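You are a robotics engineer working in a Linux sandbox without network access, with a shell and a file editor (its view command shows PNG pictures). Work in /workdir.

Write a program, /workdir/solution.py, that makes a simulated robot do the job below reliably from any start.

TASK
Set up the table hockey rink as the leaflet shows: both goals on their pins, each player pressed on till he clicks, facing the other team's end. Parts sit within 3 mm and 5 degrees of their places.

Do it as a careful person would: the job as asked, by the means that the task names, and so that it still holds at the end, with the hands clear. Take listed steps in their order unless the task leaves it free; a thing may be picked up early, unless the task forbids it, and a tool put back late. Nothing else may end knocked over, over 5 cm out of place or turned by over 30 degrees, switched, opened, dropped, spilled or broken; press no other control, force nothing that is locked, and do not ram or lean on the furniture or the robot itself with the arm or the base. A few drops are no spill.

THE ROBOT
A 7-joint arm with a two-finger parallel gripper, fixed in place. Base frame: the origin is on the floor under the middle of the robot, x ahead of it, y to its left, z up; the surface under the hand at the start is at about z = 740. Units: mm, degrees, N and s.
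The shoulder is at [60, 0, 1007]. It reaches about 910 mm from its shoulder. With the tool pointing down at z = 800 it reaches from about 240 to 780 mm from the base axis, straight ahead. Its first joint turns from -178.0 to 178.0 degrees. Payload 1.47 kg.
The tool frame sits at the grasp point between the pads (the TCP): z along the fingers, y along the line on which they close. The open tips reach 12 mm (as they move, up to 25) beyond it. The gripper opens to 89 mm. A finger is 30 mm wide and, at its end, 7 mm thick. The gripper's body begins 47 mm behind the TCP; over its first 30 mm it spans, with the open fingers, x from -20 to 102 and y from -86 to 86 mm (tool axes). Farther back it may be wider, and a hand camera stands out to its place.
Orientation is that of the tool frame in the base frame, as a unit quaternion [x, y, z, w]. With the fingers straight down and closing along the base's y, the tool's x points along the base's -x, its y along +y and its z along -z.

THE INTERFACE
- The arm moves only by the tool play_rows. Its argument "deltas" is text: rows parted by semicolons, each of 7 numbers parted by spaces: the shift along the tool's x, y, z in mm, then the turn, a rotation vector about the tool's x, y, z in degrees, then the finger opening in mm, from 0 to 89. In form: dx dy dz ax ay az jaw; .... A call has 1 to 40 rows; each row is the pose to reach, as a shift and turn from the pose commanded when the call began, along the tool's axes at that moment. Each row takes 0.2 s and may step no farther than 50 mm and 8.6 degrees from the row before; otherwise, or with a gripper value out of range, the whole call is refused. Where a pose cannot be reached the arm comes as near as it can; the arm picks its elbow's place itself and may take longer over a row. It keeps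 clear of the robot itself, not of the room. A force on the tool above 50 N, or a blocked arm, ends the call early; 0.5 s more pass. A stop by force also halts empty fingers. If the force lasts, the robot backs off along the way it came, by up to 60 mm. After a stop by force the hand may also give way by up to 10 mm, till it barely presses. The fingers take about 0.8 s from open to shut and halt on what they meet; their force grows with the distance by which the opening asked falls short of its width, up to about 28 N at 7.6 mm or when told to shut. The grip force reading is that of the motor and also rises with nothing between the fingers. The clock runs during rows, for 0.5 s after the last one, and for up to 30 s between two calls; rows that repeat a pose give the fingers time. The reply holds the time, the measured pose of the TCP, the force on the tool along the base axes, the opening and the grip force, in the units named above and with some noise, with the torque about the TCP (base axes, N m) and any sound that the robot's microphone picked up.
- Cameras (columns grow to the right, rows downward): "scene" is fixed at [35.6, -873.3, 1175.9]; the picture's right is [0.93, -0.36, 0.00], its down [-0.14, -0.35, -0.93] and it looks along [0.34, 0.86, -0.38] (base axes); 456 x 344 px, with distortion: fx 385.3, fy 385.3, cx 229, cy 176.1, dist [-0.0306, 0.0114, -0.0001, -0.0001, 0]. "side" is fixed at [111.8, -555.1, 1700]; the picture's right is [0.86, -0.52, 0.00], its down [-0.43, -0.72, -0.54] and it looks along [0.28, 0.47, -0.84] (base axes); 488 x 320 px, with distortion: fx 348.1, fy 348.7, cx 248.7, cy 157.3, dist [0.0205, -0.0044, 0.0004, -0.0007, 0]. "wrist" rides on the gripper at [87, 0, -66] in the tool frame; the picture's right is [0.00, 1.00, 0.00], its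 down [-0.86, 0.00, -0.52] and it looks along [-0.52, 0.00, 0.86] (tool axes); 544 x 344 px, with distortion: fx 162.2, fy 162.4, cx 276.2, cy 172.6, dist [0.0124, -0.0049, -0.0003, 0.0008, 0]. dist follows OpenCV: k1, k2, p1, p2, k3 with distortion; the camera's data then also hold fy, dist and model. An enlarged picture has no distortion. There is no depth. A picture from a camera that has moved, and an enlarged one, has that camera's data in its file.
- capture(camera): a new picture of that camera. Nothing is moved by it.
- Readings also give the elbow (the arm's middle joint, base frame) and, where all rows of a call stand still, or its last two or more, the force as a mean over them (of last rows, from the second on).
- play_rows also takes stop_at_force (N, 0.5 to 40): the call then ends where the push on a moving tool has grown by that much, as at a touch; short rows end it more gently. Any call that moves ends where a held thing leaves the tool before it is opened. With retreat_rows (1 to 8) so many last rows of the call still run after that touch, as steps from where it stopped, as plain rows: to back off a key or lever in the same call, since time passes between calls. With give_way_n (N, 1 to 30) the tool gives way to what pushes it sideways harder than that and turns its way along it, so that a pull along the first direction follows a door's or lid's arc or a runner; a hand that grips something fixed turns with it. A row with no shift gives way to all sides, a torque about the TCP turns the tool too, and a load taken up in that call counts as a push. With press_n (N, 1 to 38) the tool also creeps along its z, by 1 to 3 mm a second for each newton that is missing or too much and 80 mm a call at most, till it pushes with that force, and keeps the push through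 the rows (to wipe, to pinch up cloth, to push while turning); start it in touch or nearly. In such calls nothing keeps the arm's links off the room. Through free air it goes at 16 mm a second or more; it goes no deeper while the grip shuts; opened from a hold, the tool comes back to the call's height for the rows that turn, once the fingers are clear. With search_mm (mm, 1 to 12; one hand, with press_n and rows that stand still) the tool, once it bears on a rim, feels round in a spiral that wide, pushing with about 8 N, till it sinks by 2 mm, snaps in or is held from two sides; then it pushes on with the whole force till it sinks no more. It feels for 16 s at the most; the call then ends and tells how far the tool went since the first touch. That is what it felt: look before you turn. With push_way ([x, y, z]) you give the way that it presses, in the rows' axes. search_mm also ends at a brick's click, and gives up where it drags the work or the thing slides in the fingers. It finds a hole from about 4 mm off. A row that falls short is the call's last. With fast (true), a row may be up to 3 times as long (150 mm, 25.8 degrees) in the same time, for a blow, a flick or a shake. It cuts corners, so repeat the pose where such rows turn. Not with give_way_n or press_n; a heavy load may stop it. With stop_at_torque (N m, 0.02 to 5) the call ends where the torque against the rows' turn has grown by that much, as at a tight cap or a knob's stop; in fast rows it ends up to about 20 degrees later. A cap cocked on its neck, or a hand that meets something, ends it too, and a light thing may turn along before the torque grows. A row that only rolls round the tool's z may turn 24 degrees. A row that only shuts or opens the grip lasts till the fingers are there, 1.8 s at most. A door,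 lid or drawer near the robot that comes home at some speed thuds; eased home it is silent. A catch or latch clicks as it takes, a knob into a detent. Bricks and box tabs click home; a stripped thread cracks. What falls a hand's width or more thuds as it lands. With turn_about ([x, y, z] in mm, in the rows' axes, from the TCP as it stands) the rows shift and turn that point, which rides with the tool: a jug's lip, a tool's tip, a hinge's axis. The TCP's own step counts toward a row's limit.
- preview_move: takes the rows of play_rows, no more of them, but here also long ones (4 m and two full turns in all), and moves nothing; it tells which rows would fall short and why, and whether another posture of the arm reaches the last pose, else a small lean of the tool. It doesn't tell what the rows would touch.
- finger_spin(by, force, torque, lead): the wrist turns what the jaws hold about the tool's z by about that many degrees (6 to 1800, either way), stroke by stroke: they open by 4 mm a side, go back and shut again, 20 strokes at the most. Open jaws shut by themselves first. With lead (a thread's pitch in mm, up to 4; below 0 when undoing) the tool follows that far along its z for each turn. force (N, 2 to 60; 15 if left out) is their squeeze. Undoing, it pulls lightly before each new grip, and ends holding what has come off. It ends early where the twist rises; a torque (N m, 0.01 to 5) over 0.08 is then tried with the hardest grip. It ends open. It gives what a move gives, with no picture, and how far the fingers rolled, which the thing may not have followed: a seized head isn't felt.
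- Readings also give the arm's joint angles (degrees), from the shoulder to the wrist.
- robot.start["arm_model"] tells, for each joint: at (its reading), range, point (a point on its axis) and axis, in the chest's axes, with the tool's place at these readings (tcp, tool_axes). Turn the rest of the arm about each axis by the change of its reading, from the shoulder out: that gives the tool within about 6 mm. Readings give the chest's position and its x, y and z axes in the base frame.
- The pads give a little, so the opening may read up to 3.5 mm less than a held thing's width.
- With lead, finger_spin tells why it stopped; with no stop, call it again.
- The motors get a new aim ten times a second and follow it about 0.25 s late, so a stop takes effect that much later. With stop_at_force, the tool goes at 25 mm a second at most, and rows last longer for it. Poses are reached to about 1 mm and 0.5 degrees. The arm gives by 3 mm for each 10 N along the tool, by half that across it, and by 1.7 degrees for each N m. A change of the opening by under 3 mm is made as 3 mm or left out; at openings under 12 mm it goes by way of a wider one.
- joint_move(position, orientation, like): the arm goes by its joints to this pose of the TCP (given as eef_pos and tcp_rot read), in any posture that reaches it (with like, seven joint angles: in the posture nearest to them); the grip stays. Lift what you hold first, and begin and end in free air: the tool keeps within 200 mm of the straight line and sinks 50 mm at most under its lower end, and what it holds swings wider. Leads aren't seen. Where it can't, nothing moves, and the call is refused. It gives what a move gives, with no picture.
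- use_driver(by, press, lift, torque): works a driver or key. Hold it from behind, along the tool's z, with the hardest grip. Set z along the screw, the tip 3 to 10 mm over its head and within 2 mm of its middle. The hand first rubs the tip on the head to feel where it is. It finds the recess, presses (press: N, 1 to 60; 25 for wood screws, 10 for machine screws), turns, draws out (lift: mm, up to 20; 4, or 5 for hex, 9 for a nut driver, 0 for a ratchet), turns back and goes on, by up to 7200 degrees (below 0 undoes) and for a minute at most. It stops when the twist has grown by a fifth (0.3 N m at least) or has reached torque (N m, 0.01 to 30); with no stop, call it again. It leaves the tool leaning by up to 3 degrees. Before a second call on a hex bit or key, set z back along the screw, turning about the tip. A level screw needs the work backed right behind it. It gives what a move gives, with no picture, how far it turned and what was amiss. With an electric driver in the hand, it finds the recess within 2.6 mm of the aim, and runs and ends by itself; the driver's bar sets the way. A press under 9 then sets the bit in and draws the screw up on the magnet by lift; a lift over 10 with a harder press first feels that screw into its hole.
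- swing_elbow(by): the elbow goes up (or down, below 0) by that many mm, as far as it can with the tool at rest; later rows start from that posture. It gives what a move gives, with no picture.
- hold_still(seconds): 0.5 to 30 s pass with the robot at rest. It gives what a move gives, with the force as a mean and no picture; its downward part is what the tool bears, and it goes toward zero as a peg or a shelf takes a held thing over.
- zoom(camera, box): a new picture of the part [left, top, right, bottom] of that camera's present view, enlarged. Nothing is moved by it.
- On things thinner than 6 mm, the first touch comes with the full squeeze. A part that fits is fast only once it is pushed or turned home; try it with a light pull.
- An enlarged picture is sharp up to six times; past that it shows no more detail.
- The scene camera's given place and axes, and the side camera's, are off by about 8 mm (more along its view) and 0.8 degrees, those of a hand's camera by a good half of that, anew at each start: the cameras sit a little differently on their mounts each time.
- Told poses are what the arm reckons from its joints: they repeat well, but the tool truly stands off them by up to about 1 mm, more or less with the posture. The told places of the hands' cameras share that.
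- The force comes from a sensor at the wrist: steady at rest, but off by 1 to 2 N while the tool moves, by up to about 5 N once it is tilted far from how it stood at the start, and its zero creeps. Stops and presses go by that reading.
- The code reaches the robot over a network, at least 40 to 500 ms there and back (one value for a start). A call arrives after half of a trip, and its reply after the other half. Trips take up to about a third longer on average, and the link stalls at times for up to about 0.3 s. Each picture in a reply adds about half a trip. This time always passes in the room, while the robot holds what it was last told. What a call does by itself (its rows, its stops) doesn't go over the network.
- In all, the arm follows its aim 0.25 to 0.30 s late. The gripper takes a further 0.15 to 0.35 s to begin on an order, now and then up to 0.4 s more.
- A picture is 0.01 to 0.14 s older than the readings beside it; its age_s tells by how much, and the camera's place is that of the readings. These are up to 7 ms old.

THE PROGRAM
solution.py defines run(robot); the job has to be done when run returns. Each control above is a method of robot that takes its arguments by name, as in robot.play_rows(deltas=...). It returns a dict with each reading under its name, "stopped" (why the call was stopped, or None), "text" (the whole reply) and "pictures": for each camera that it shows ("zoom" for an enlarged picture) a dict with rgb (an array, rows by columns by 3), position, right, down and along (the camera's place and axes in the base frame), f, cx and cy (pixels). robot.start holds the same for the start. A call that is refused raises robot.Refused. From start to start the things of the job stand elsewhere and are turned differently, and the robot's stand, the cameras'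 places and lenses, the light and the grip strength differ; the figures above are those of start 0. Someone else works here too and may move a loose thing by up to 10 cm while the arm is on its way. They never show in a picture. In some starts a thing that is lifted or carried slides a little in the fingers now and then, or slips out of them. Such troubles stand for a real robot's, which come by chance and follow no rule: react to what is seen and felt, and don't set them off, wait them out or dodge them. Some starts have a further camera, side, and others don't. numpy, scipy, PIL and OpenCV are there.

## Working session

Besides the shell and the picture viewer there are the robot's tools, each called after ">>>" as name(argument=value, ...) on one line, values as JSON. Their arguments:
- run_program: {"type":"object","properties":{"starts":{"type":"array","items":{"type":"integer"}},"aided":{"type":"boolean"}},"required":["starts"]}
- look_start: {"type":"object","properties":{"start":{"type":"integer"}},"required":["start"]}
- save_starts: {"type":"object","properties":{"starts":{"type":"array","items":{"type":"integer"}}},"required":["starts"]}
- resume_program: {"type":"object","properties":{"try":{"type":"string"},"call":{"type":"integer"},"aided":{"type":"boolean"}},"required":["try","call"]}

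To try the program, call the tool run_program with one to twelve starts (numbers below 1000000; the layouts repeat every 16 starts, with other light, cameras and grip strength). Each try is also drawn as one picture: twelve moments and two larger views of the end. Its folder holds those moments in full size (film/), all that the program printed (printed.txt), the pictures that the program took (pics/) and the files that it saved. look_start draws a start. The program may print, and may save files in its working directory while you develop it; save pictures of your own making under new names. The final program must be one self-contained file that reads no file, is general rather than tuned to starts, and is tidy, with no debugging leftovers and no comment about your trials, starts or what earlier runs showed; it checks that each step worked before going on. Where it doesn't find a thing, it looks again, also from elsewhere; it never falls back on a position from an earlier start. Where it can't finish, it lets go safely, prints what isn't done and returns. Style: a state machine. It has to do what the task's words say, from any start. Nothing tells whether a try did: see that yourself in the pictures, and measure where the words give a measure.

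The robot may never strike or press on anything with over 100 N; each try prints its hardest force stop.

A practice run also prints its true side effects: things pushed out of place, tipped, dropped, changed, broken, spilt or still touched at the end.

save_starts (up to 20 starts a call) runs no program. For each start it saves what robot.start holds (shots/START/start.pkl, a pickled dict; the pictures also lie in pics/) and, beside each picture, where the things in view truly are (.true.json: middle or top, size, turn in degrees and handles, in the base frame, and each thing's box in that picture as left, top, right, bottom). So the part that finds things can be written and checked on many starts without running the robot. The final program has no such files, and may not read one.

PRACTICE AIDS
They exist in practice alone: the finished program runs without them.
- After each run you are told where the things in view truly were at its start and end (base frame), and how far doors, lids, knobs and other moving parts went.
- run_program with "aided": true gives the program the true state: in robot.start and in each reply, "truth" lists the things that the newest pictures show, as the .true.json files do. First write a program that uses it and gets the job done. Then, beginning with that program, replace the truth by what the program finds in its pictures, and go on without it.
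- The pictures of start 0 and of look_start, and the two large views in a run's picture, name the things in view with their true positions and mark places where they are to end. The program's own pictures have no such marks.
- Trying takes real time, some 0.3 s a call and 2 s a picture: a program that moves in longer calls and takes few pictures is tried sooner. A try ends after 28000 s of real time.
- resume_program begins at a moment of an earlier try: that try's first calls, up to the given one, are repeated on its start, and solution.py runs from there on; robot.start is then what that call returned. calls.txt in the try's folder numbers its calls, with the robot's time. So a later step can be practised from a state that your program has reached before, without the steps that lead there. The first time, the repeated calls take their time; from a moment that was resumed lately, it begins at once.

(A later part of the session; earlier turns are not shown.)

View /workdir/v/b.png

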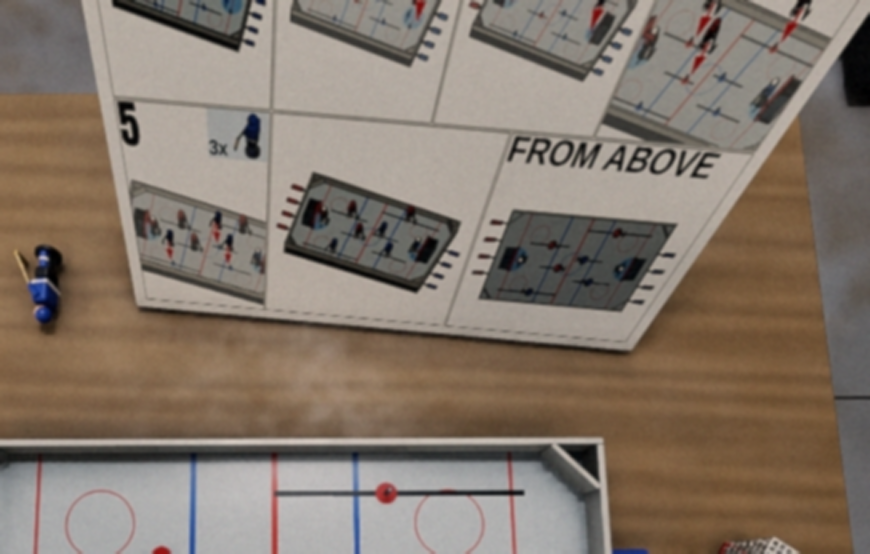

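```bash
cd /workdir && ls -la . src dev && wc -l src/*.py && cat src/00_head.py src/10_geometry.py src/20_shapes.py src/25_kit.py
```

```text
.:
total 120
drwxr-xr-x  9 agent agent  4096 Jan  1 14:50 .
drwxr-xr-x 22 root  root   4096 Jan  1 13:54 ..
drwxr-xr-x  2 agent agent  4096 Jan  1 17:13 dev
drwxr-xr-x  2 agent agent  4096 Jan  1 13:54 pics
drwxr-xr-x 17 agent agent  4096 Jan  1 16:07 runs
drwxr-xr-x 28 agent agent  4096 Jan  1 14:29 shots
-rw-r--r--  1 agent agent 84886 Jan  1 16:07 solution.py
drwxr-xr-x  2 agent agent  4096 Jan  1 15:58 src
drwxr-xr-x  3 agent agent  4096 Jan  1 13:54 start0
drwxr-xr-x  2 agent agent  4096 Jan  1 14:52 v

dev:
total 160
drwxr-xr-x 2 agent agent  4096 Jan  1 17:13 .
drwxr-xr-x 9 agent agent  4096 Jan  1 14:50 ..
-rw-r--r-- 1 agent agent  3922 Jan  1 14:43 base.py
-rwxr-xr-x 1 agent agent   354 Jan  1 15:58 build.sh
-rw-r--r-- 1 agent agent   638 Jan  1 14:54 fit_g.pkl
-rw-r--r-- 1 agent agent  2467 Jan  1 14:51 fit_p.pkl
-rw-r--r-- 1 agent agent  3637 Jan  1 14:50 fitrink.py
-rw-r--r-- 1 agent agent  5874 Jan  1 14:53 fitshape.py
-rw-r--r-- 1 agent agent  1667 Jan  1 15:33 layouts.py
-rw-r--r-- 1 agent agent 80034 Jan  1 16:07 lib.py
-rw-r--r-- 1 agent agent   336 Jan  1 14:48 load.py
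-rw-r--r-- 1 agent agent   764 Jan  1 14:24 mont.py
-rw-r--r-- 1 agent agent   256 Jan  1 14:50 mount15.npy
-rw-r--r-- 1 agent agent  1581 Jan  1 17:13 replay.py
-rwxr-xr-x 1 agent agent   380 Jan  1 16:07 show.sh
-rw-r--r-- 1 agent agent  1359 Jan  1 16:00 tlook.py
-rw-r--r-- 1 agent agent  2242 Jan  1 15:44 tplan.py
-rw-r--r-- 1 agent agent  4839 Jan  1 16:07 trace.py
-rw-r--r-- 1 agent agent   598 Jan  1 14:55 tsearch.py

src:
total 112
drwxr-xr-x 2 agent agent  4096 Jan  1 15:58 .
drwxr-xr-x 9 agent agent  4096 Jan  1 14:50 ..
-rw-r--r-- 1 agent agent   289 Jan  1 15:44 00_head.py
-rw-r--r-- 1 agent agent  1467 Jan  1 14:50 10_geometry.py
-rw-r--r-- 1 agent agent  6741 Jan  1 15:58 20_shapes.py
-rw-r--r-- 1 agent agent  6148 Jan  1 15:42 25_kit.py
-rw-r--r-- 1 agent agent  8317 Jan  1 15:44 30_view.py
-rw-r--r-- 1 agent agent  5193 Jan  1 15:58 35_search.py
-rw-r--r-- 1 agent agent  8651 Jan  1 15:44 40_arm.py
-rw-r--r-- 1 agent agent  7448 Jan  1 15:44 45_eye.py
-rw-r--r-- 1 agent agent  5837 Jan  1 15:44 50_world.py
-rw-r--r-- 1 agent agent 10388 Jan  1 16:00 60_plan.py
-rw-r--r-- 1 agent agent 19555 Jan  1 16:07 70_job.py
   11 src/00_head.py
   69 src/10_geometry.py
  128 src/20_shapes.py
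  113 src/25_kit.py
  179 src/30_view.py
  111 src/35_search.py
  193 src/40_arm.py
  134 src/45_eye.py
  124 src/50_world.py
  204 src/60_plan.py
  421 src/70_job.py
 1687 total
"""Sets up a table hockey rink: goals, goalies, red skaters, blue skaters, in the leaflet's order."""

import copy
import itertools
from dataclasses import dataclass

import cv2
import numpy as np
from scipy.spatial import ConvexHull, cKDTree
from scipy.spatial.transform import Rotation

# ---------------------------------------------------------------- rigid transforms

EX, EY, EZ = np.eye(3)


def unit(v):
    v = np.asarray(v, float)
    return v / np.linalg.norm(v)


def wrap(angle):
    return (angle + 180.0) % 360.0 - 180.0


def heading(v):
    return np.degrees(np.arctan2(v[1], v[0]))


def angle_between(a, b):
    return np.degrees(np.arccos(np.clip(unit(a) @ unit(b), -1.0, 1.0)))


def shift(*offset):
    pose = np.eye(4)
    pose[:3, 3] = np.hstack(offset)
    return pose


def turn(axis, degrees=1.0):
    pose = np.eye(4)
    pose[:3, :3] = Rotation.from_rotvec(np.radians(degrees) * np.asarray(axis, float)).as_matrix()
    return pose


def from_steps(steps):
    """Pose from a shift in mm and a rotation vector in degrees."""
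    return shift(steps[:3]) @ turn(steps[3:6])


def to_steps(pose):
    return np.r_[pose[:3, 3], Rotation.from_matrix(pose[:3, :3]).as_rotvec(degrees=True)]


def inverse(pose):
    result = np.eye(4)
    result[:3, :3] = pose[:3, :3].T
    result[:3, 3] = -pose[:3, :3].T @ pose[:3, 3]
    return result


def apply(pose, points):
    return np.asarray(points, float) @ pose[:3, :3].T + pose[:3, 3]


def at(pose, position):
    """The same orientation at another position."""
    result = pose.copy()
    result[:3, 3] = position
    return result


def raised(pose, by):
    return shift(0, 0, by) @ pose


def ramp(value, zero, one):
    return np.clip((value - zero) / (one - zero), 0.0, 1.0)


# ---------------------------------------------------------------- shapes

RED, BLUE, BLACK, WHITE, STICK, CREASE, SKIN, NET, HIDDEN, BACKGROUND = range(10)


def block(centre, size, pitch=0.0, bevel=0.0):
    """Corners of a box with bevelled edges that leans forward by pitch."""
    signs = np.array(list(itertools.product((-1, 1), repeat=3)))
    half = np.asarray(size, float) / 2
    corners = np.vstack([signs * (half - bevel * (1 - axis)) for axis in np.eye(3)]) if bevel else signs * half
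    return apply(shift(centre) @ turn(EY, pitch), corners)


def rod(start, end, radius, sides=12):
    start, end = np.asarray(start, float), np.asarray(end, float)
    along = unit(end - start)
    first = unit(np.cross(along, EY if abs(along[1]) < 0.9 else EX))
    angles = 2 * np.pi * (np.arange(sides) + 0.5) / sides
    ring = radius * (np.outer(np.cos(angles), first) + np.outer(np.sin(angles), np.cross(along, first)))
    return np.vstack([start + ring, end + ring])


def ball(centre, radius, count=90):
    k = np.arange(count) + 0.5
    height, angle = 1 - 2 * k / count, np.pi * (1 + 5 ** 0.5) * k
    across = np.sqrt(1 - height ** 2)
    return centre + radius * np.column_stack([across * np.cos(angle), across * np.sin(angle), height])


def segment(start, end, spacing=6.0):
    return np.linspace(start, end, int(np.linalg.norm(np.subtract(end, start)) / spacing) + 2)


class Shape:
    """A rigid thing made of coloured convex solids, each given as (colour, corners)."""

    def __init__(self, solids):
        self.solids = solids
        self.colours = np.array([colour for colour, _ in solids])
        self.corners = np.vstack([corners for _, corners in solids])
        self.first_corner = np.cumsum([0] + [len(corners) for _, corners in solids[:-1]])
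        self.centres = np.array([corners.mean(0) for _, corners in solids])
        self.box = np.array([self.corners.min(0), self.corners.max(0)])
        self.middle = self.box.mean(0)
        planes = [np.unique(ConvexHull(corners).equations.round(5), axis=0) for _, corners in solids]
        self.planes = np.vstack(planes).astype(np.float32)
        self.first_plane = np.cumsum([0] + [len(p) for p in planes[:-1]])

    def filling(self, spacing):
        """Points of a grid that lie in the shape or just on it."""
        axes = [np.linspace(low, high, int((high - low) / spacing) + 2) for low, high in self.box.T]
        grid = np.stack(np.meshgrid(*axes), -1).reshape(-1, 3).astype(np.float32)
        outside = np.maximum.reduceat(grid @ self.planes[:, :3].T + self.planes[:, 3], self.first_plane, axis=1)
        return grid[outside.min(1) < 0.35 * spacing]

    def depths(self, eye, targets):
        """Where each ray from eye (0) through a target (1) enters each solid; inf if it misses."""
        slope = (targets - eye).astype(np.float32) @ self.planes[:, :3].T
        crossing = -(self.planes[:, :3] @ eye.astype(np.float32) + self.planes[:, 3]) / (slope + 1e-9)
        enter = np.maximum.reduceat(np.where(slope < 0, crossing, -np.inf), self.first_plane, axis=1)
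        leave = np.minimum.reduceat(np.where(slope >= 0, crossing, np.inf), self.first_plane, axis=1)
        return np.where((enter < leave) & (leave > 0), enter, np.inf)

    def edges(self, in_camera, spacing=1.2):
        """Visible outline points, a step outward from each, and the colours inside and outside."""
        eye = inverse(in_camera)[:3, 3]
        points, outward, owner = [], [], []
        for index, (_, corners) in enumerate(self.solids):
            seen = apply(in_camera, corners)
            if seen[:, 2].min() < 5:
                return np.zeros((0, 3)), np.zeros((0, 3)), np.zeros(0, int), np.zeros(0, int)
            flat = seen[:, :2] / seen[:, 2:] * seen[:, 2].mean()
            hull = cv2.convexHull(flat.astype(np.float32), returnPoints=False)[:, 0]
            following = np.roll(hull, -1)
            lengths = np.linalg.norm(flat[following] - flat[hull], axis=1)
            ends = np.cumsum(lengths)
            marks = np.arange(spacing / 2, ends[-1], spacing)
            side = np.searchsorted(ends, marks)
            a, b = corners[hull[side]], corners[following[side]]
            normal = np.cross(b - a, a - eye)
            points.append(b + (a - b) * ((ends[side] - marks) / lengths[side])[:, None])
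            outward.append(normal / np.linalg.norm(normal, axis=1, keepdims=True))
            owner.append(np.full(len(marks), index))
        points, outward, owner = np.vstack(points), np.vstack(outward), np.concatenate(owner)
        inside = self.depths(eye, points - 0.15 * outward)
        keep = (inside.argmin(1) == owner) & np.isfinite(inside.min(1))
        points, outward, inner = points[keep], outward[keep], self.colours[owner[keep]]
        outside = self.depths(eye, points + 0.6 * outward)
        outer = np.where(np.isfinite(outside.min(1)), self.colours[outside.argmin(1)], BACKGROUND)
        keep = (inner != outer) & (inner != HIDDEN) & (outer != HIDDEN)
        return points[keep], outward[keep], inner[keep], outer[keep]


class Markings:
    """Flat convex patches (colour, outline) in the plane z = 0; later ones cover earlier ones."""

    def __init__(self, patches, spacing=2.5):
        self.patches = patches
        self.middle = np.zeros(3)
        points, outward, colours = [], [], []
        for index, (colour, outline) in enumerate(patches):
            covers = [other.astype(np.float32) for _, other in patches[index + 1:]]
            for a, b in zip(outline, np.roll(outline, -1, axis=0)):
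                count = max(1, round(np.linalg.norm(b - a) / spacing))
                for point in a + np.outer((np.arange(count) + 0.5) / count, b - a):
                    if all(cv2.pointPolygonTest(cover, tuple(point), True) < -2 for cover in covers):
                        points.append(np.r_[point, 0])
                        outward.append(unit([b[1] - a[1], a[0] - b[0], 0]))
                        colours.append(colour)
        self.points, self.outward, self.colours = np.array(points), np.array(outward), np.array(colours)

    def edges(self, in_camera):
        keep = apply(in_camera, self.points)[:, 2] > 20
        along = np.cross(EZ, self.outward[keep])
        normal = np.cross(along, inverse(in_camera)[:3, 3] - self.points[keep])
        normal /= np.linalg.norm(normal, axis=1, keepdims=True)
        return self.points[keep], normal, self.colours[keep], np.full(keep.sum(), BACKGROUND)


def disc(x, y, radius, sides=24):
    angles = 2 * np.pi * np.arange(sides) / sides
    return np.column_stack([x + radius * np.cos(angles), y + radius * np.sin(angles)])


def strip(x0, x1, y0, y1):
    return np.array([(x0, y0), (x1, y0), (x1, y1), (x0, y1)], float)


# ---------------------------------------------------------------- the kit (mm; x is the way a part faces)

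ICE_HEIGHT, BOARD_HEIGHT, PIN_HEIGHT = 34.3, 19.7, 15.0
RINK_HALF, ICE_HALF, CORNER_CUT = np.array([240.0, 135.0]), np.array([235.0, 130.0]), 30.0
GOAL_LINE, POST_SPREAD, GOALIE_LINE = 180.0, 32.0, 158.0
RED_SKATER_PINS = ((85.0, 98.0), (-85.0, 50.0), (-35.0, -15.0))
RED_SKATER_GROOVES = ((0.0, 190.0), (-150.0, -30.0), (-90.0, -12.0))
RED_PINS = RED_SKATER_PINS + ((-GOALIE_LINE, 0.0),)
SIDES = ((1, RED), (-1, BLUE))
PLAYER_HEIGHT = 63.0
LEAFLET_WIDTH, LEAFLET_LENGTH, LEAFLET_LEAN = 420.0, 297.0, 27.0


def rink_markings():
    """The print on the ice; red defends the end at negative x."""
    lines, tops = [(RED, strip(-2, 2, -120, 120))], []
    for side, team in SIDES:
        lines += [(CREASE, side * disc(-177.5, 0, 37, 48)), (BLUE, side * strip(60, 64, -120, 120)),
                  (RED, side * strip(-GOAL_LINE - 1.15, -GOAL_LINE + 1.15, -120, 120))]
        tops.append((BLACK, side * strip(-GOALIE_LINE - 1.9, -GOALIE_LINE + 1.9, -22, 22)))
        for (_, y), (x0, x1) in zip(RED_SKATER_PINS, RED_SKATER_GROOVES):
            tops.append((BLACK, side * strip(x0, x1, y - 1.9, y + 1.9)))
        tops += [(team, side * disc(x, y, 8)) for x, y in RED_PINS]
        tops += [(BLACK, side * disc(-GOAL_LINE, y, 5.1, 12)) for y in (POST_SPREAD, -POST_SPREAD)]
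    return Markings(lines + tops)


def rink_handles():
    return [(team, rod((-side * 241, side * y, -17), (-side * 291, side * y, -17), 6.5))
            for side, team in SIDES for y in (98, 50, 0, -50)]


def rink_obstacles():
    """Points on the boards, the handles and the pins."""
    points = []
    for x, y in itertools.product((-1, 1), repeat=2):
        sign = np.array([x, y])
        for a, b in ((RINK_HALF * (0, 1), RINK_HALF), (RINK_HALF * (1, 0), RINK_HALF)):
            points += [segment((*sign * a, z), (*sign * b, z)) for z in (BOARD_HEIGHT, 6, -8, -22)]
        rim = (ICE_HALF * (0, 1), ICE_HALF - (CORNER_CUT, 0), ICE_HALF - (0, CORNER_CUT), ICE_HALF * (1, 0))
        for a, b in zip(rim, rim[1:]):
            points += [segment((*sign * a, z), (*sign * b, z)) for z in (BOARD_HEIGHT, 7)]
    for _, corners in rink_handles():
        points += [segment(a, b) for a, b in zip(corners[:12:2], corners[12::2])]
    for (side, _), (x, y) in itertools.product(SIDES, RED_PINS + ((-GOAL_LINE, POST_SPREAD), (-GOAL_LINE, -POST_SPREAD))):
        points += [np.c_[side * disc(x, y, radius, 4), np.full(4, z)] for radius, z in ((5, 2), (2, 8), (2, PIN_HEIGHT))]
    return np.vstack(points)


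def player_shape(team, goalie):
    solids = [(BLACK, rod((0, 0, 0), (0, 0, 3.8), 10.8, 20)), (BLACK, rod((0, 0, 3), (0, 0, 18), 6.1)),
              (BLACK, block((0, 0, 22.5), (12.2, 18.5, 11), bevel=2.1)),
              (team, block((-0.2, 0, 38.8), (13, 20, 21.4), bevel=2.4)),
              (WHITE, block((-0.2, 0, 32.4), (14.6, 20.9, 3), bevel=0.8)),
              (WHITE if goalie else team, ball((0, 0, 56.7), 6.5)), (SKIN, ball((2, 0, 54.6), 5.9, 40))]
    for shoulder, elbow, wrist in (((-0.5, -10.1, 45.8), (5.5, -9.6, 38.6), (10.9, -3, 29.7)),
                                   ((-0.5, 9.5, 46), (4.9, 11.4, 37.4), (11, 2.9, 36))):
        solids += [(team, rod(shoulder, elbow, 2.9, 8)), (team, rod(elbow, wrist, 2.9, 8))]
    if goalie:
        solids += [(WHITE, block((8.8, y, 14.8), (5.8, 9.2, 21.5), bevel=1.2)) for y in (-5, 5)]
        solids += [(STICK, rod((11.3, 4.1, 38.5), (16.7, -7.8, 5.9), 1.1, 6)),
                   (STICK, block((17.4, 0, 4.4), (1.8, 19, 6)))]
    else:
        for y in (-5.2, 5.2):
            solids += [(team, rod((0, y, 3), (0, y, 18), 3.6, 10)), (WHITE, rod((0, y, 9.3), (0, y, 11.6), 4, 10))]
        solids += [(STICK, rod((11, 4.2, 38.9), (24.5, -8.4, 2.6), 1.1, 6)),
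                   (STICK, block((24.1, -0.7, 3.6), (1.8, 15.4, 4.6)))]
    return Shape(solids)


def goal_shape():
    solids = [(RED, rod((0, -POST_SPREAD, 41.4), (0, POST_SPREAD, 41.4), 3.1)),
              (RED, block((-34, 0, 1.6), (2.8, 66, 3))),
              (NET, block((-17.1, 0, 41.8), (34.2, 64.6, 1.2))), (NET, block((-33.6, 0, 22.7), (1.2, 64.6, 39.4)))]
    for y in (-POST_SPREAD, POST_SPREAD):
        solids += [(RED, rod((0, y, 10), (0, y, 44), 3.5)), (RED, rod((0, y, 0.3), (0, y, 14.4), 5)),
                   (RED, block((-17, y, 1.6), (34, 2.8, 3))), (NET, block((-17.1, 0.99 * y, 22.7), (34.2, 1.2, 39.4)))]
    return Shape(solids)


class Kind:
    """A sort of part, with the ways it can lie, where it is held, and where the TCP is to seat it."""

    def __init__(self, name, colour, shape, attitudes, waist, crown):
        self.name, self.colour, self.shape, self.attitudes = name, colour, shape, attitudes
        self.waist, self.crown = np.array(waist, float), np.array(crown, float)
        self.is_goal = name == "goal"
        self.filling = shape.filling(4.5)


def make_kinds():
    player_attitudes = [np.eye(4)] + [turn(EY, 90) @ turn(EZ, roll) for roll in range(0, 360, 45)]
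    goal_attitudes = [turn(EY, a) for a in (0, 90, 180, 270)] + [turn(EX, a) for a in (90, 270)]
    kinds = [Kind("goal", RED, goal_shape(), goal_attitudes, (-19, 0, 32), (-20, 0, 42))]
    for (team, colour), role in itertools.product((("red", RED), ("blue", BLUE)), ("goalie", "skater")):
        shape = player_shape(colour, role == "goalie")
        kinds.append(Kind(f"{team} {role}", colour, shape, player_attitudes, (2, 0, 45), (2, 0, 55)))
    return {kind.name: kind for kind in kinds}


def leaflet_steps():
    """The leaflet's steps in order, each a list of (kind, pose on the rink)."""
    ends = {"red": np.eye(4), "blue": turn(EZ, 180)}
    steps = [[(KINDS["goal"], end @ shift(-GOAL_LINE, 0, 0)) for end in ends.values()],
             [(KINDS[f"{team} goalie"], end @ shift(-GOALIE_LINE, 0, 0)) for team, end in ends.items()]]
    return steps + [[(KINDS[f"{team} skater"], end @ shift(x, y, 0)) for x, y in RED_SKATER_PINS]
                    for team, end in ends.items()]


KINDS = make_kinds()
MARKINGS = rink_markings()
HANDLES = rink_handles()
RINK_OBSTACLES = rink_obstacles()
```

```bash
cd /workdir && cat src/70_job.py
```

```text
# ---------------------------------------------------------------- the job

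TABLE_HEIGHT, LOOK_HEIGHT, MOST_TRIES, MOST_SETBACKS = 740.0, 300.0, 12, 40
MAIN_STATIONS = ((-370, 110), (-370, -120), (0, -205), (370, -120), (370, 110))
MORE_STATIONS = ((200, 215), (-200, 215), (-130, 0), (130, 0), (-190, -215), (190, -215),
                 (540, 0), (-540, 0), (520, 240), (-520, 240), (480, -260), (-480, -260))
GRIP_PUSH, HEAD_PUSH, GOAL_PUSH = 16.0, 44.0, 7.0


class Job:
    """The state machine: each state is a method that returns the next state."""

    def __init__(self, robot):
        self.robot = robot
        self.arm = Arm(robot)
        self.eye = Eye(robot, self.arm)
        self.world = World(self.arm.chain)
        self.place = self.part = self.grasp = self.load = None
        self.dismissed, self.setbacks = [], 0

    def run(self):
        state = self.find_rink
        while state:
            try:
                state = state()
            except (Setback, self.robot.Refused) as setback:
                print(f"{state.__name__}: {setback}")
                self.setbacks += 1
                state = self.after_setback(state)

    def after_setback(self, state):
        if state == self.finish:
            return self.report
        if self.world.rink is None or self.setbacks > MOST_SETBACKS:
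            return self.finish
        return self.find_rink if state in (self.find_rink, self.calibrate, self.find_leaflet) else self.recover

    # ---- moving and looking

    def go(self, pose, opening=None):
        """Travels over everything to the pose, with the load if there is one."""
        arm = self.arm
        if opening is not None:
            arm.opening = opening
        way = route(self.world, arm.pose, pose, max(arm.opening, min(arm.width, WIDE_OPEN)), self.load)
        arm.move(*way, step=30 if self.load else 45, sweep=True)
        arm.raise_elbow()

    def visit(self, point, height=LOOK_HEIGHT):
        self.go(viewpoint(self.world, self.eye.in_tool, point, height), WIDE_OPEN)

    def scan(self):
        """Brings the list of loose parts up to date with what the camera sees from here."""
        world, view = self.world, self.eye.look()
        world.loose = [part for part in world.loose if view.steepness(part.middle) < 45
                       or not is_gone(world.blank_around(view, part.middle, part), part)]
        while blobs := world.blobs(view):
            colour, point, mask = blobs[0]
            view.free[mask] = 0
            world.unclear = [other for other in world.unclear if np.linalg.norm(other - point) > 40]
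            if any(np.linalg.norm(other - point) < 15 for other in self.dismissed):
                continue
            part = self.identify(point, colour) if view.steepness(point) > 52 else None
            if part and part.trusted:
                world.loose.append(part)
            elif view.steepness(point) > 75:
                self.dismissed.append(point)
            else:
                world.unclear.append(point)
        world.unclear = [point for point in world.unclear
                         if all(np.linalg.norm(part.middle - point) > 45 for part in world.loose)]

    def identify(self, point, colour):
        view = self.world.blank_around(self.eye.look(point, 140), point)
        kinds = [kind for kind in KINDS.values() if kind.colour == colour]
        return recognise(view, kinds, point, float(self.world.level(point)), 30)

    def look_again(self, part):
        """Refines a loose part's pose from close by; tells whether it is still where it was."""
        world, before = self.world, part.pose
        view = world.blank_around(self.eye.look(part.middle, 120), part.middle, part)
        fit = refine(view, part.kind, part.pose, float(world.level(part.middle)))
        if fit.trusted and np.abs(to_steps(inverse(before) @ fit.pose) / (1, 1, 1, 3, 3, 4)).max() < 6:
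            part.pose = fit.pose
            return True
        world.loose.remove(part)
        return False

    def check_rink(self, view):
        """Follows the rink if it has been moved."""
        world = self.world
        view = world.blank_parts(view.fork())
        pose, support = fit_pose(MARKINGS, world.rink, [view], (6, 3, 1.5), flat_prior(world.rink, 0))
        if support < 0.3:
            found, found_support = search_rink(view, world.ice)
            if found_support > support + 0.15:
                world.rink = found
        elif np.abs(to_steps(inverse(world.rink) @ pose)).max() > 2.5:
            world.rink = pose

    def check_grip(self):
        if self.arm.width < 4:
            self.load = None
            raise Setback("the fingers are empty")

    def measure_load(self, view):
        """Finds how the load sits in the fingers, also if it has slid; returns the support of the fit."""
        load, shape = self.load, self.load.kind.shape

        def fit(guess):
            expected = self.arm.pose @ guess
            return fit_pose(shape, expected, [view], (4, 3, 2, 1.2, 0.8), lambda pose: to_steps(
                inverse(self.arm.pose) @ pose @ inverse(guess)) * (0.1, 0.2, 0.1, 0.2, 0.1, 0.2))

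        pose, support = fit(load.pose)
        if support < 0.45:
            slides = itertools.product((0, -6, 6), (0, 7, 14), (0, -14, 14))
            other = max((fit(shift(x, 0, z + 12) @ turn(EY, tilt) @ shift(0, 0, -12) @ load.pose) for x, z, tilt in slides),
                        key=lambda result: result[1])
            pose, support = other if other[1] > support + 0.08 else (pose, support)
        if support > 0.3:
            load.pose = inverse(self.arm.pose) @ pose
        return support

    def look_at_load(self, extent):
        self.check_grip()
        return self.eye.look(apply(self.arm.pose @ self.load.pose, self.load.kind.shape.middle), extent)

    def let_go(self, back=45.0):
        self.arm.grip(min(self.arm.width + 18, WIDE_OPEN))
        self.load = None
        self.arm.move(self.arm.pose @ shift(0, 0, -back), step=12)

    # ---- states: getting to know the table

    def find_rink(self):
        for angle, distance in ((20, 380), (-15, 400), (55, 400), (-55, 400), (95, 400), (-95, 400)):
            self.arm.jump(at(pointing_down(angle, 20), around_base(angle, distance, 1140)))
            self.arm.play([self.arm.pose])
            rink, _ = search_rink(self.eye.look(), TABLE_HEIGHT + ICE_HEIGHT)
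            _, support = fit_pose(MARKINGS, rink, [self.eye.look(rink[:3, 3], 330)], (9, 5, 3), lambda pose: [])
            if support > 0.3:
                self.world.rink = rink
                return self.calibrate
        raise Setback("the rink is not to be seen")

    def calibrate(self):
        world, eye, views = self.world, self.eye, []
        behind = world.behind
        for x, twist, lean, height in ((0, 0, 20, 300), (-60, -90, 25, 220), (-100, -80, -10, 190),
                                       (100, 80, -10, 190), (60, 90, 35, 220)):
            point = apply(behind, (x, 0, 0))
            tool = pointing_down(bearing(point) + twist, lean)
            aim = (tool @ eye.told @ turn(EX, 12))[:3, 2]
            spot = point - aim * height / -aim[2] - apply(tool, eye.told[:3, 3])
            self.go(first_free(world, [at(tool, spot + back * behind[:3, 1]) for back in (0, -40, 40, -80, 80, -120, 120)]))
            views.append(eye.look(point, 330))
            world.rink = eye.calibrate(views, world.rink, (14, 9, 5, 3))
        world.rink = eye.calibrate(views, world.rink, (2, 1.5, 1, 0.8))
        if sum(team_ends(view, world.rink) for view in views) < 0:
            world.rink = world.rink @ turn(EZ, 180)
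        eye.balance_on(views, world.rink)
        return self.find_leaflet

    def find_leaflet(self):
        """Till the leaflet is found, the arm keeps out of the whole strip behind the rink."""
        world = self.world
        for side in (0, 150, -150):
            tool = world.behind @ shift(side, 0, 260) @ pointing_down(90, 38)
            self.go(first_free(world, [shift(back * world.behind[:3, 1]) @ tool for back in (0, -40, 40, -80, 80)]))
            leaflet, clearness = search_leaflet(self.eye.look(), world.behind)
            if clearness > 0.45:
                world.leaflet = leaflet
                break
        return self.survey

    def survey(self):
        self.search(MAIN_STATIONS, lambda: False)
        self.search(MORE_STATIONS, lambda: len(self.world.loose) + len(self.world.seated) >= len(self.world.places))
        return self.choose

    def search(self, stations, enough):
        """Scans from above the stations, and above what was unclear, till there is enough."""
        world = self.world
        points, visits = [apply(world.behind, (x, y, 14 - ICE_HEIGHT)) for x, y in stations], 0
        while points and not enough():
            follow = stations is not MAIN_STATIONS and world.unclear and visits < 12
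            if follow:
                world.unclear.sort(key=lambda point: np.linalg.norm(point - world.rink[:3, 3]))
                point, visits = world.unclear.pop(0), visits + 1
            else:
                point = points.pop(0)
            self.visit(point, 240 if follow else LOOK_HEIGHT)
            self.scan()
            world.unclear = [other for other in world.unclear if np.linalg.norm(other - point) > 40]

    # ---- states: one part after another

    def candidates(self, place):
        return [part for part in self.world.loose if part.kind is place.kind]

    def choose(self):
        world = self.world
        waiting = [place for place in world.places if not place.done]
        if not waiting:
            return self.final_check
        waiting = [place for place in waiting if place.step == waiting[0].step and place.tries < MOST_TRIES]
        if not waiting:
            return self.finish
        if not any(self.candidates(place) for place in waiting):
            self.dismissed = []
            self.scan()
            self.search(((0, 0),) + MAIN_STATIONS + MORE_STATIONS, lambda: any(self.candidates(place) for place in waiting))
        pairs = [(place, part) for place in waiting for part in self.candidates(place)]
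        pairs.sort(key=lambda pair: (world.level(pair[1].middle) < world.ice, pair[0].tries,
                                     np.linalg.norm(pair[1].middle - (world.rink @ pair[0].pose)[:3, 3])))
        for self.place, self.part in pairs:
            self.grasp = plan_grasp(world, self.part, self.place)
            if self.grasp:
                self.place.tries += 1
                return self.approach
        for place in waiting:
            place.tries += MOST_TRIES // 3
        raise Setback(f"no {waiting[0].kind.name} can be taken" if pairs else f"no {waiting[0].kind.name} is to be seen")

    def approach(self):
        world, part = self.world, self.part
        for _ in range(3):
            self.go(self.grasp.approach, self.grasp.opening)
            if not self.look_again(part):
                self.visit(part.middle, 240)
                self.scan()
                return self.choose
            self.scan()
            if part not in world.loose:
                return self.choose
            self.grasp = plan_grasp(world, part, self.place, self.arm.pose)
            if not self.grasp:
                return self.choose
            if self.arm.is_at(self.grasp.approach, 16):
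                return self.take
        return self.choose

    def take(self):
        arm, grasp = self.arm, self.grasp
        arm.opening = grasp.opening
        arm.move(grasp.approach, grasp.tool @ shift(0, 0, -36), step=15, within=1.0)
        touched = arm.feel(grasp.tool, 5, 6)
        if touched and not arm.is_at(grasp.tool, 3):
            arm.move(grasp.approach, step=15)
            self.world.loose.remove(self.part)
            raise Setback("something is in the way of the fingers")
        if not touched and not arm.is_at(grasp.tool, 1.2):
            arm.feel(grasp.tool, 5, 2)
        self.load = Load(grasp.load.kind, inverse(at(grasp.tool, arm.pose[:3, 3] * (0, 0, 1) + grasp.tool[:3, 3] * (1, 1, 0))) @ grasp.tool @ grasp.load.pose)
        self.world.loose.remove(self.part)
        arm.grip(0)
        self.check_grip()
        arm.move(raised(arm.pose, LIFT), step=12)
        self.measure_load(self.look_at_load(110))
        return self.carry_to_pins if grasp.purpose == SEAT else self.set_down

    def set_down(self):
        """Stands or lays the load on a free part of the ice."""
        arm, world, load = self.arm, self.world, self.load
        purpose = SHIFT if self.grasp.purpose == SHIFT else RIGHT
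        pose = staging_pose(world, load, resting_attitude(load, self.grasp.tool, purpose), min(arm.width + 18, WIDE_OPEN))
        if pose is None:
            raise Setback("there is no room on the ice")
        self.go(raised(pose @ inverse(load.pose), 35))
        self.measure_load(self.look_at_load(110))
        pose = resting_pose(load.kind.shape, resting_attitude(load, arm.pose, purpose),
                            apply(pose, load.kind.shape.middle), world.ice)
        tool = pose @ inverse(load.pose)
        arm.move(raised(tool, 25), step=10)
        if not arm.feel(raised(tool, 7), 2.5, 4) and not arm.feel(raised(arm.pose, -17), 2.5, 1):
            self.check_grip()
            raise Setback("the part does not reach the ice")
        self.check_grip()
        world.loose.append(Part(load.kind, shift(arm.pose[:3, 3] - tool[:3, 3]) @ pose))
        world.loose[-1].pose[2, 3] = pose[2, 3]
        self.let_go()
        return self.choose

    def carry_to_pins(self):
        arm, world, load = self.arm, self.world, self.load
        self.go(raised(world.rink @ self.place.pose @ inverse(load.pose), 70))
        view = self.look_at_load(400)
        view.blank(apply(arm.pose @ load.pose, load.kind.shape.corners), 3)
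        self.check_rink(view)
        self.measure_load(self.look_at_load(110))
        return self.seat

    def aim(self):
        """Hovers with the load just over its pins; returns the pose that it is to have on them."""
        arm, world, load = self.arm, self.world, self.load
        target = world.rink @ self.place.pose
        for _ in range(3):
            hover = raised(target @ inverse(load.pose), PIN_HEIGHT + 8)
            arm.move(at(hover, np.r_[hover[:2, 3], max(hover[2, 3], arm.pose[2, 3])]), hover, step=12)
            view = self.look_at_load(170)
            self.measure_load(view)
            view.blank(apply(arm.pose @ load.pose, load.kind.shape.corners), 2)
            around = fit_pose(MARKINGS, world.rink, [world.blank_parts(view)], (3, 1.5, 0.8), flat_prior(world.rink, 0.5))
            target = (around[0] if around[1] > 0.25 else world.rink) @ self.place.pose
            error = to_steps(inverse(raised(target, PIN_HEIGHT + 8)) @ arm.pose @ load.pose)
            if np.linalg.norm(error[:3]) < 4 and np.linalg.norm(error[3:]) < 2.5:
                break
        return target

    def offset(self, target):
        """Where the load's foot is from where it should be, in base axes."""
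        return (self.arm.pose @ self.load.pose)[:3, 3] - target[:3, 3]

    def seat(self):
        arm, load = self.arm, self.load
        for dodge in ((0, 0), (0, 0), (1.5, 0), (-1.5, 0), (0, 1.5), (0, -1.5)):
            target = self.aim() @ shift(*dodge, 0)
            arm.move(raised(target @ inverse(load.pose), PIN_HEIGHT + 4), step=5, within=1.0)
            for _ in range(3):
                if np.linalg.norm(self.offset(target)[:2]) > 0.35:
                    arm.nudge(-self.offset(target) * (1, 1, 0))
            arm.clicks = 0
            arm.feel(raised(arm.pose, -self.offset(target)[2] - 3), 5, 1.5)
            self.check_grip()
            if self.offset(target)[2] < 6:
                return self.press_in_grip
            arm.move(raised(arm.pose, 10), step=5)
        self.grasp.purpose = RIGHT
        return self.set_down

    def push(self, force, depth):
        """Pushes down in small steps, giving way sideways, till a click, this force or this depth."""
        arm, floor = self.arm, self.arm.pose[2, 3] - depth
        for _ in range(30):
            if arm.clicks or arm.force[2] > force or arm.pose[2, 3] < floor:
                break
            arm.nudge(np.r_[np.clip(arm.force[:2] / 12, -0.6, 0.6), -np.clip((force + 2 - arm.force[2]) / 3.3, 0.5, 1.5)])

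    def ease_off(self):
        for _ in range(4):
            if self.arm.force[2] > 3:
                self.arm.nudge(self.arm.force / (12, 12, 4))

    def press_in_grip(self):
        self.push(GOAL_PUSH if self.load.kind.is_goal else GRIP_PUSH, 7)
        self.ease_off()
        self.let_go()
        return self.inspect if self.place.kind.is_goal or self.arm.clicks else self.press_on_head

    def press_on_head(self):
        arm = self.arm
        head = apply(self.world.rink @ self.place.pose, (0, 0, PLAYER_HEIGHT + tip_length(0)))
        tool = at(pointing_down(yaw_of(arm.pose)), head)
        arm.move(raised(tool, 20), step=12)
        arm.grip(0)
        arm.move(raised(tool, 10), step=5, within=0.6)
        if arm.feel(raised(tool, -5), 3, 1):
            self.push(HEAD_PUSH, 7)
        arm.move(raised(tool, 20), step=5)
        arm.grip(42)
        return self.inspect

    def inspect(self):
        world, place = self.world, self.place
        target = world.rink @ place.pose
        view = self.eye.look(apply(target, place.kind.shape.middle), 130)
        pose, support = fit_pose(place.kind.shape, target, [view], (4, 2.5, 1.5, 0.8),
                                 lambda other: to_steps(inverse(target) @ other) * (0.1, 0.1, 0.5, 1, 1, 0))
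        error = to_steps(inverse(target) @ pose)
        if support < 0.3:
            raise Setback(f"the {place} is not to be seen")
        place.done = np.linalg.norm(error[:3]) < 3 and np.linalg.norm(error[3:]) < 4.5 and (place.kind.is_goal or self.arm.clicks > 0)
        if place.done:
            print(f"{place}: set")
        else:
            world.loose.append(Part(place.kind, pose))
        return self.choose

    def recover(self):
        arm = self.arm
        if self.load and arm.width > 4:
            arm.move(raised(arm.pose, 30), step=10)
            self.measure_load(self.look_at_load(110))
            return self.set_down
        self.load = None
        lost = np.r_[arm.pose[:2, 3], self.world.ice]
        arm.opening = min(max(arm.opening, 40), WIDE_OPEN)
        arm.play(subdivide([arm.pose, arm.pose @ shift(0, 0, -40)], 12, 7))
        self.dismissed = []
        self.visit(lost)
        self.scan()
        return self.choose

    # ---- states: the end

    def final_check(self):
        world = self.world
        self.visit(world.rink[:3, 3])
        view = self.eye.look(world.rink[:3, 3], 330)
        self.check_rink(view)
        for place in world.places:
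            place.done = not is_gone(view, Part(place.kind, world.rink @ place.pose))
        return self.finish if all(place.done for place in world.places) else self.choose

    def finish(self):
        arm = self.arm
        if self.load:
            arm.feel(at(arm.pose, np.r_[arm.pose[:2, 3], self.world.table]), 3, 4)
            self.let_go()
        if self.world.rink is not None:
            self.visit(self.world.rink[:3, 3])
        return self.report

    def report(self):
        missing = [str(place) for place in self.world.places if not place.done]
        print("Not done: " + "; ".join(missing) if missing else "The rink is set up.")


def run(robot):
    Job(robot).run()
```

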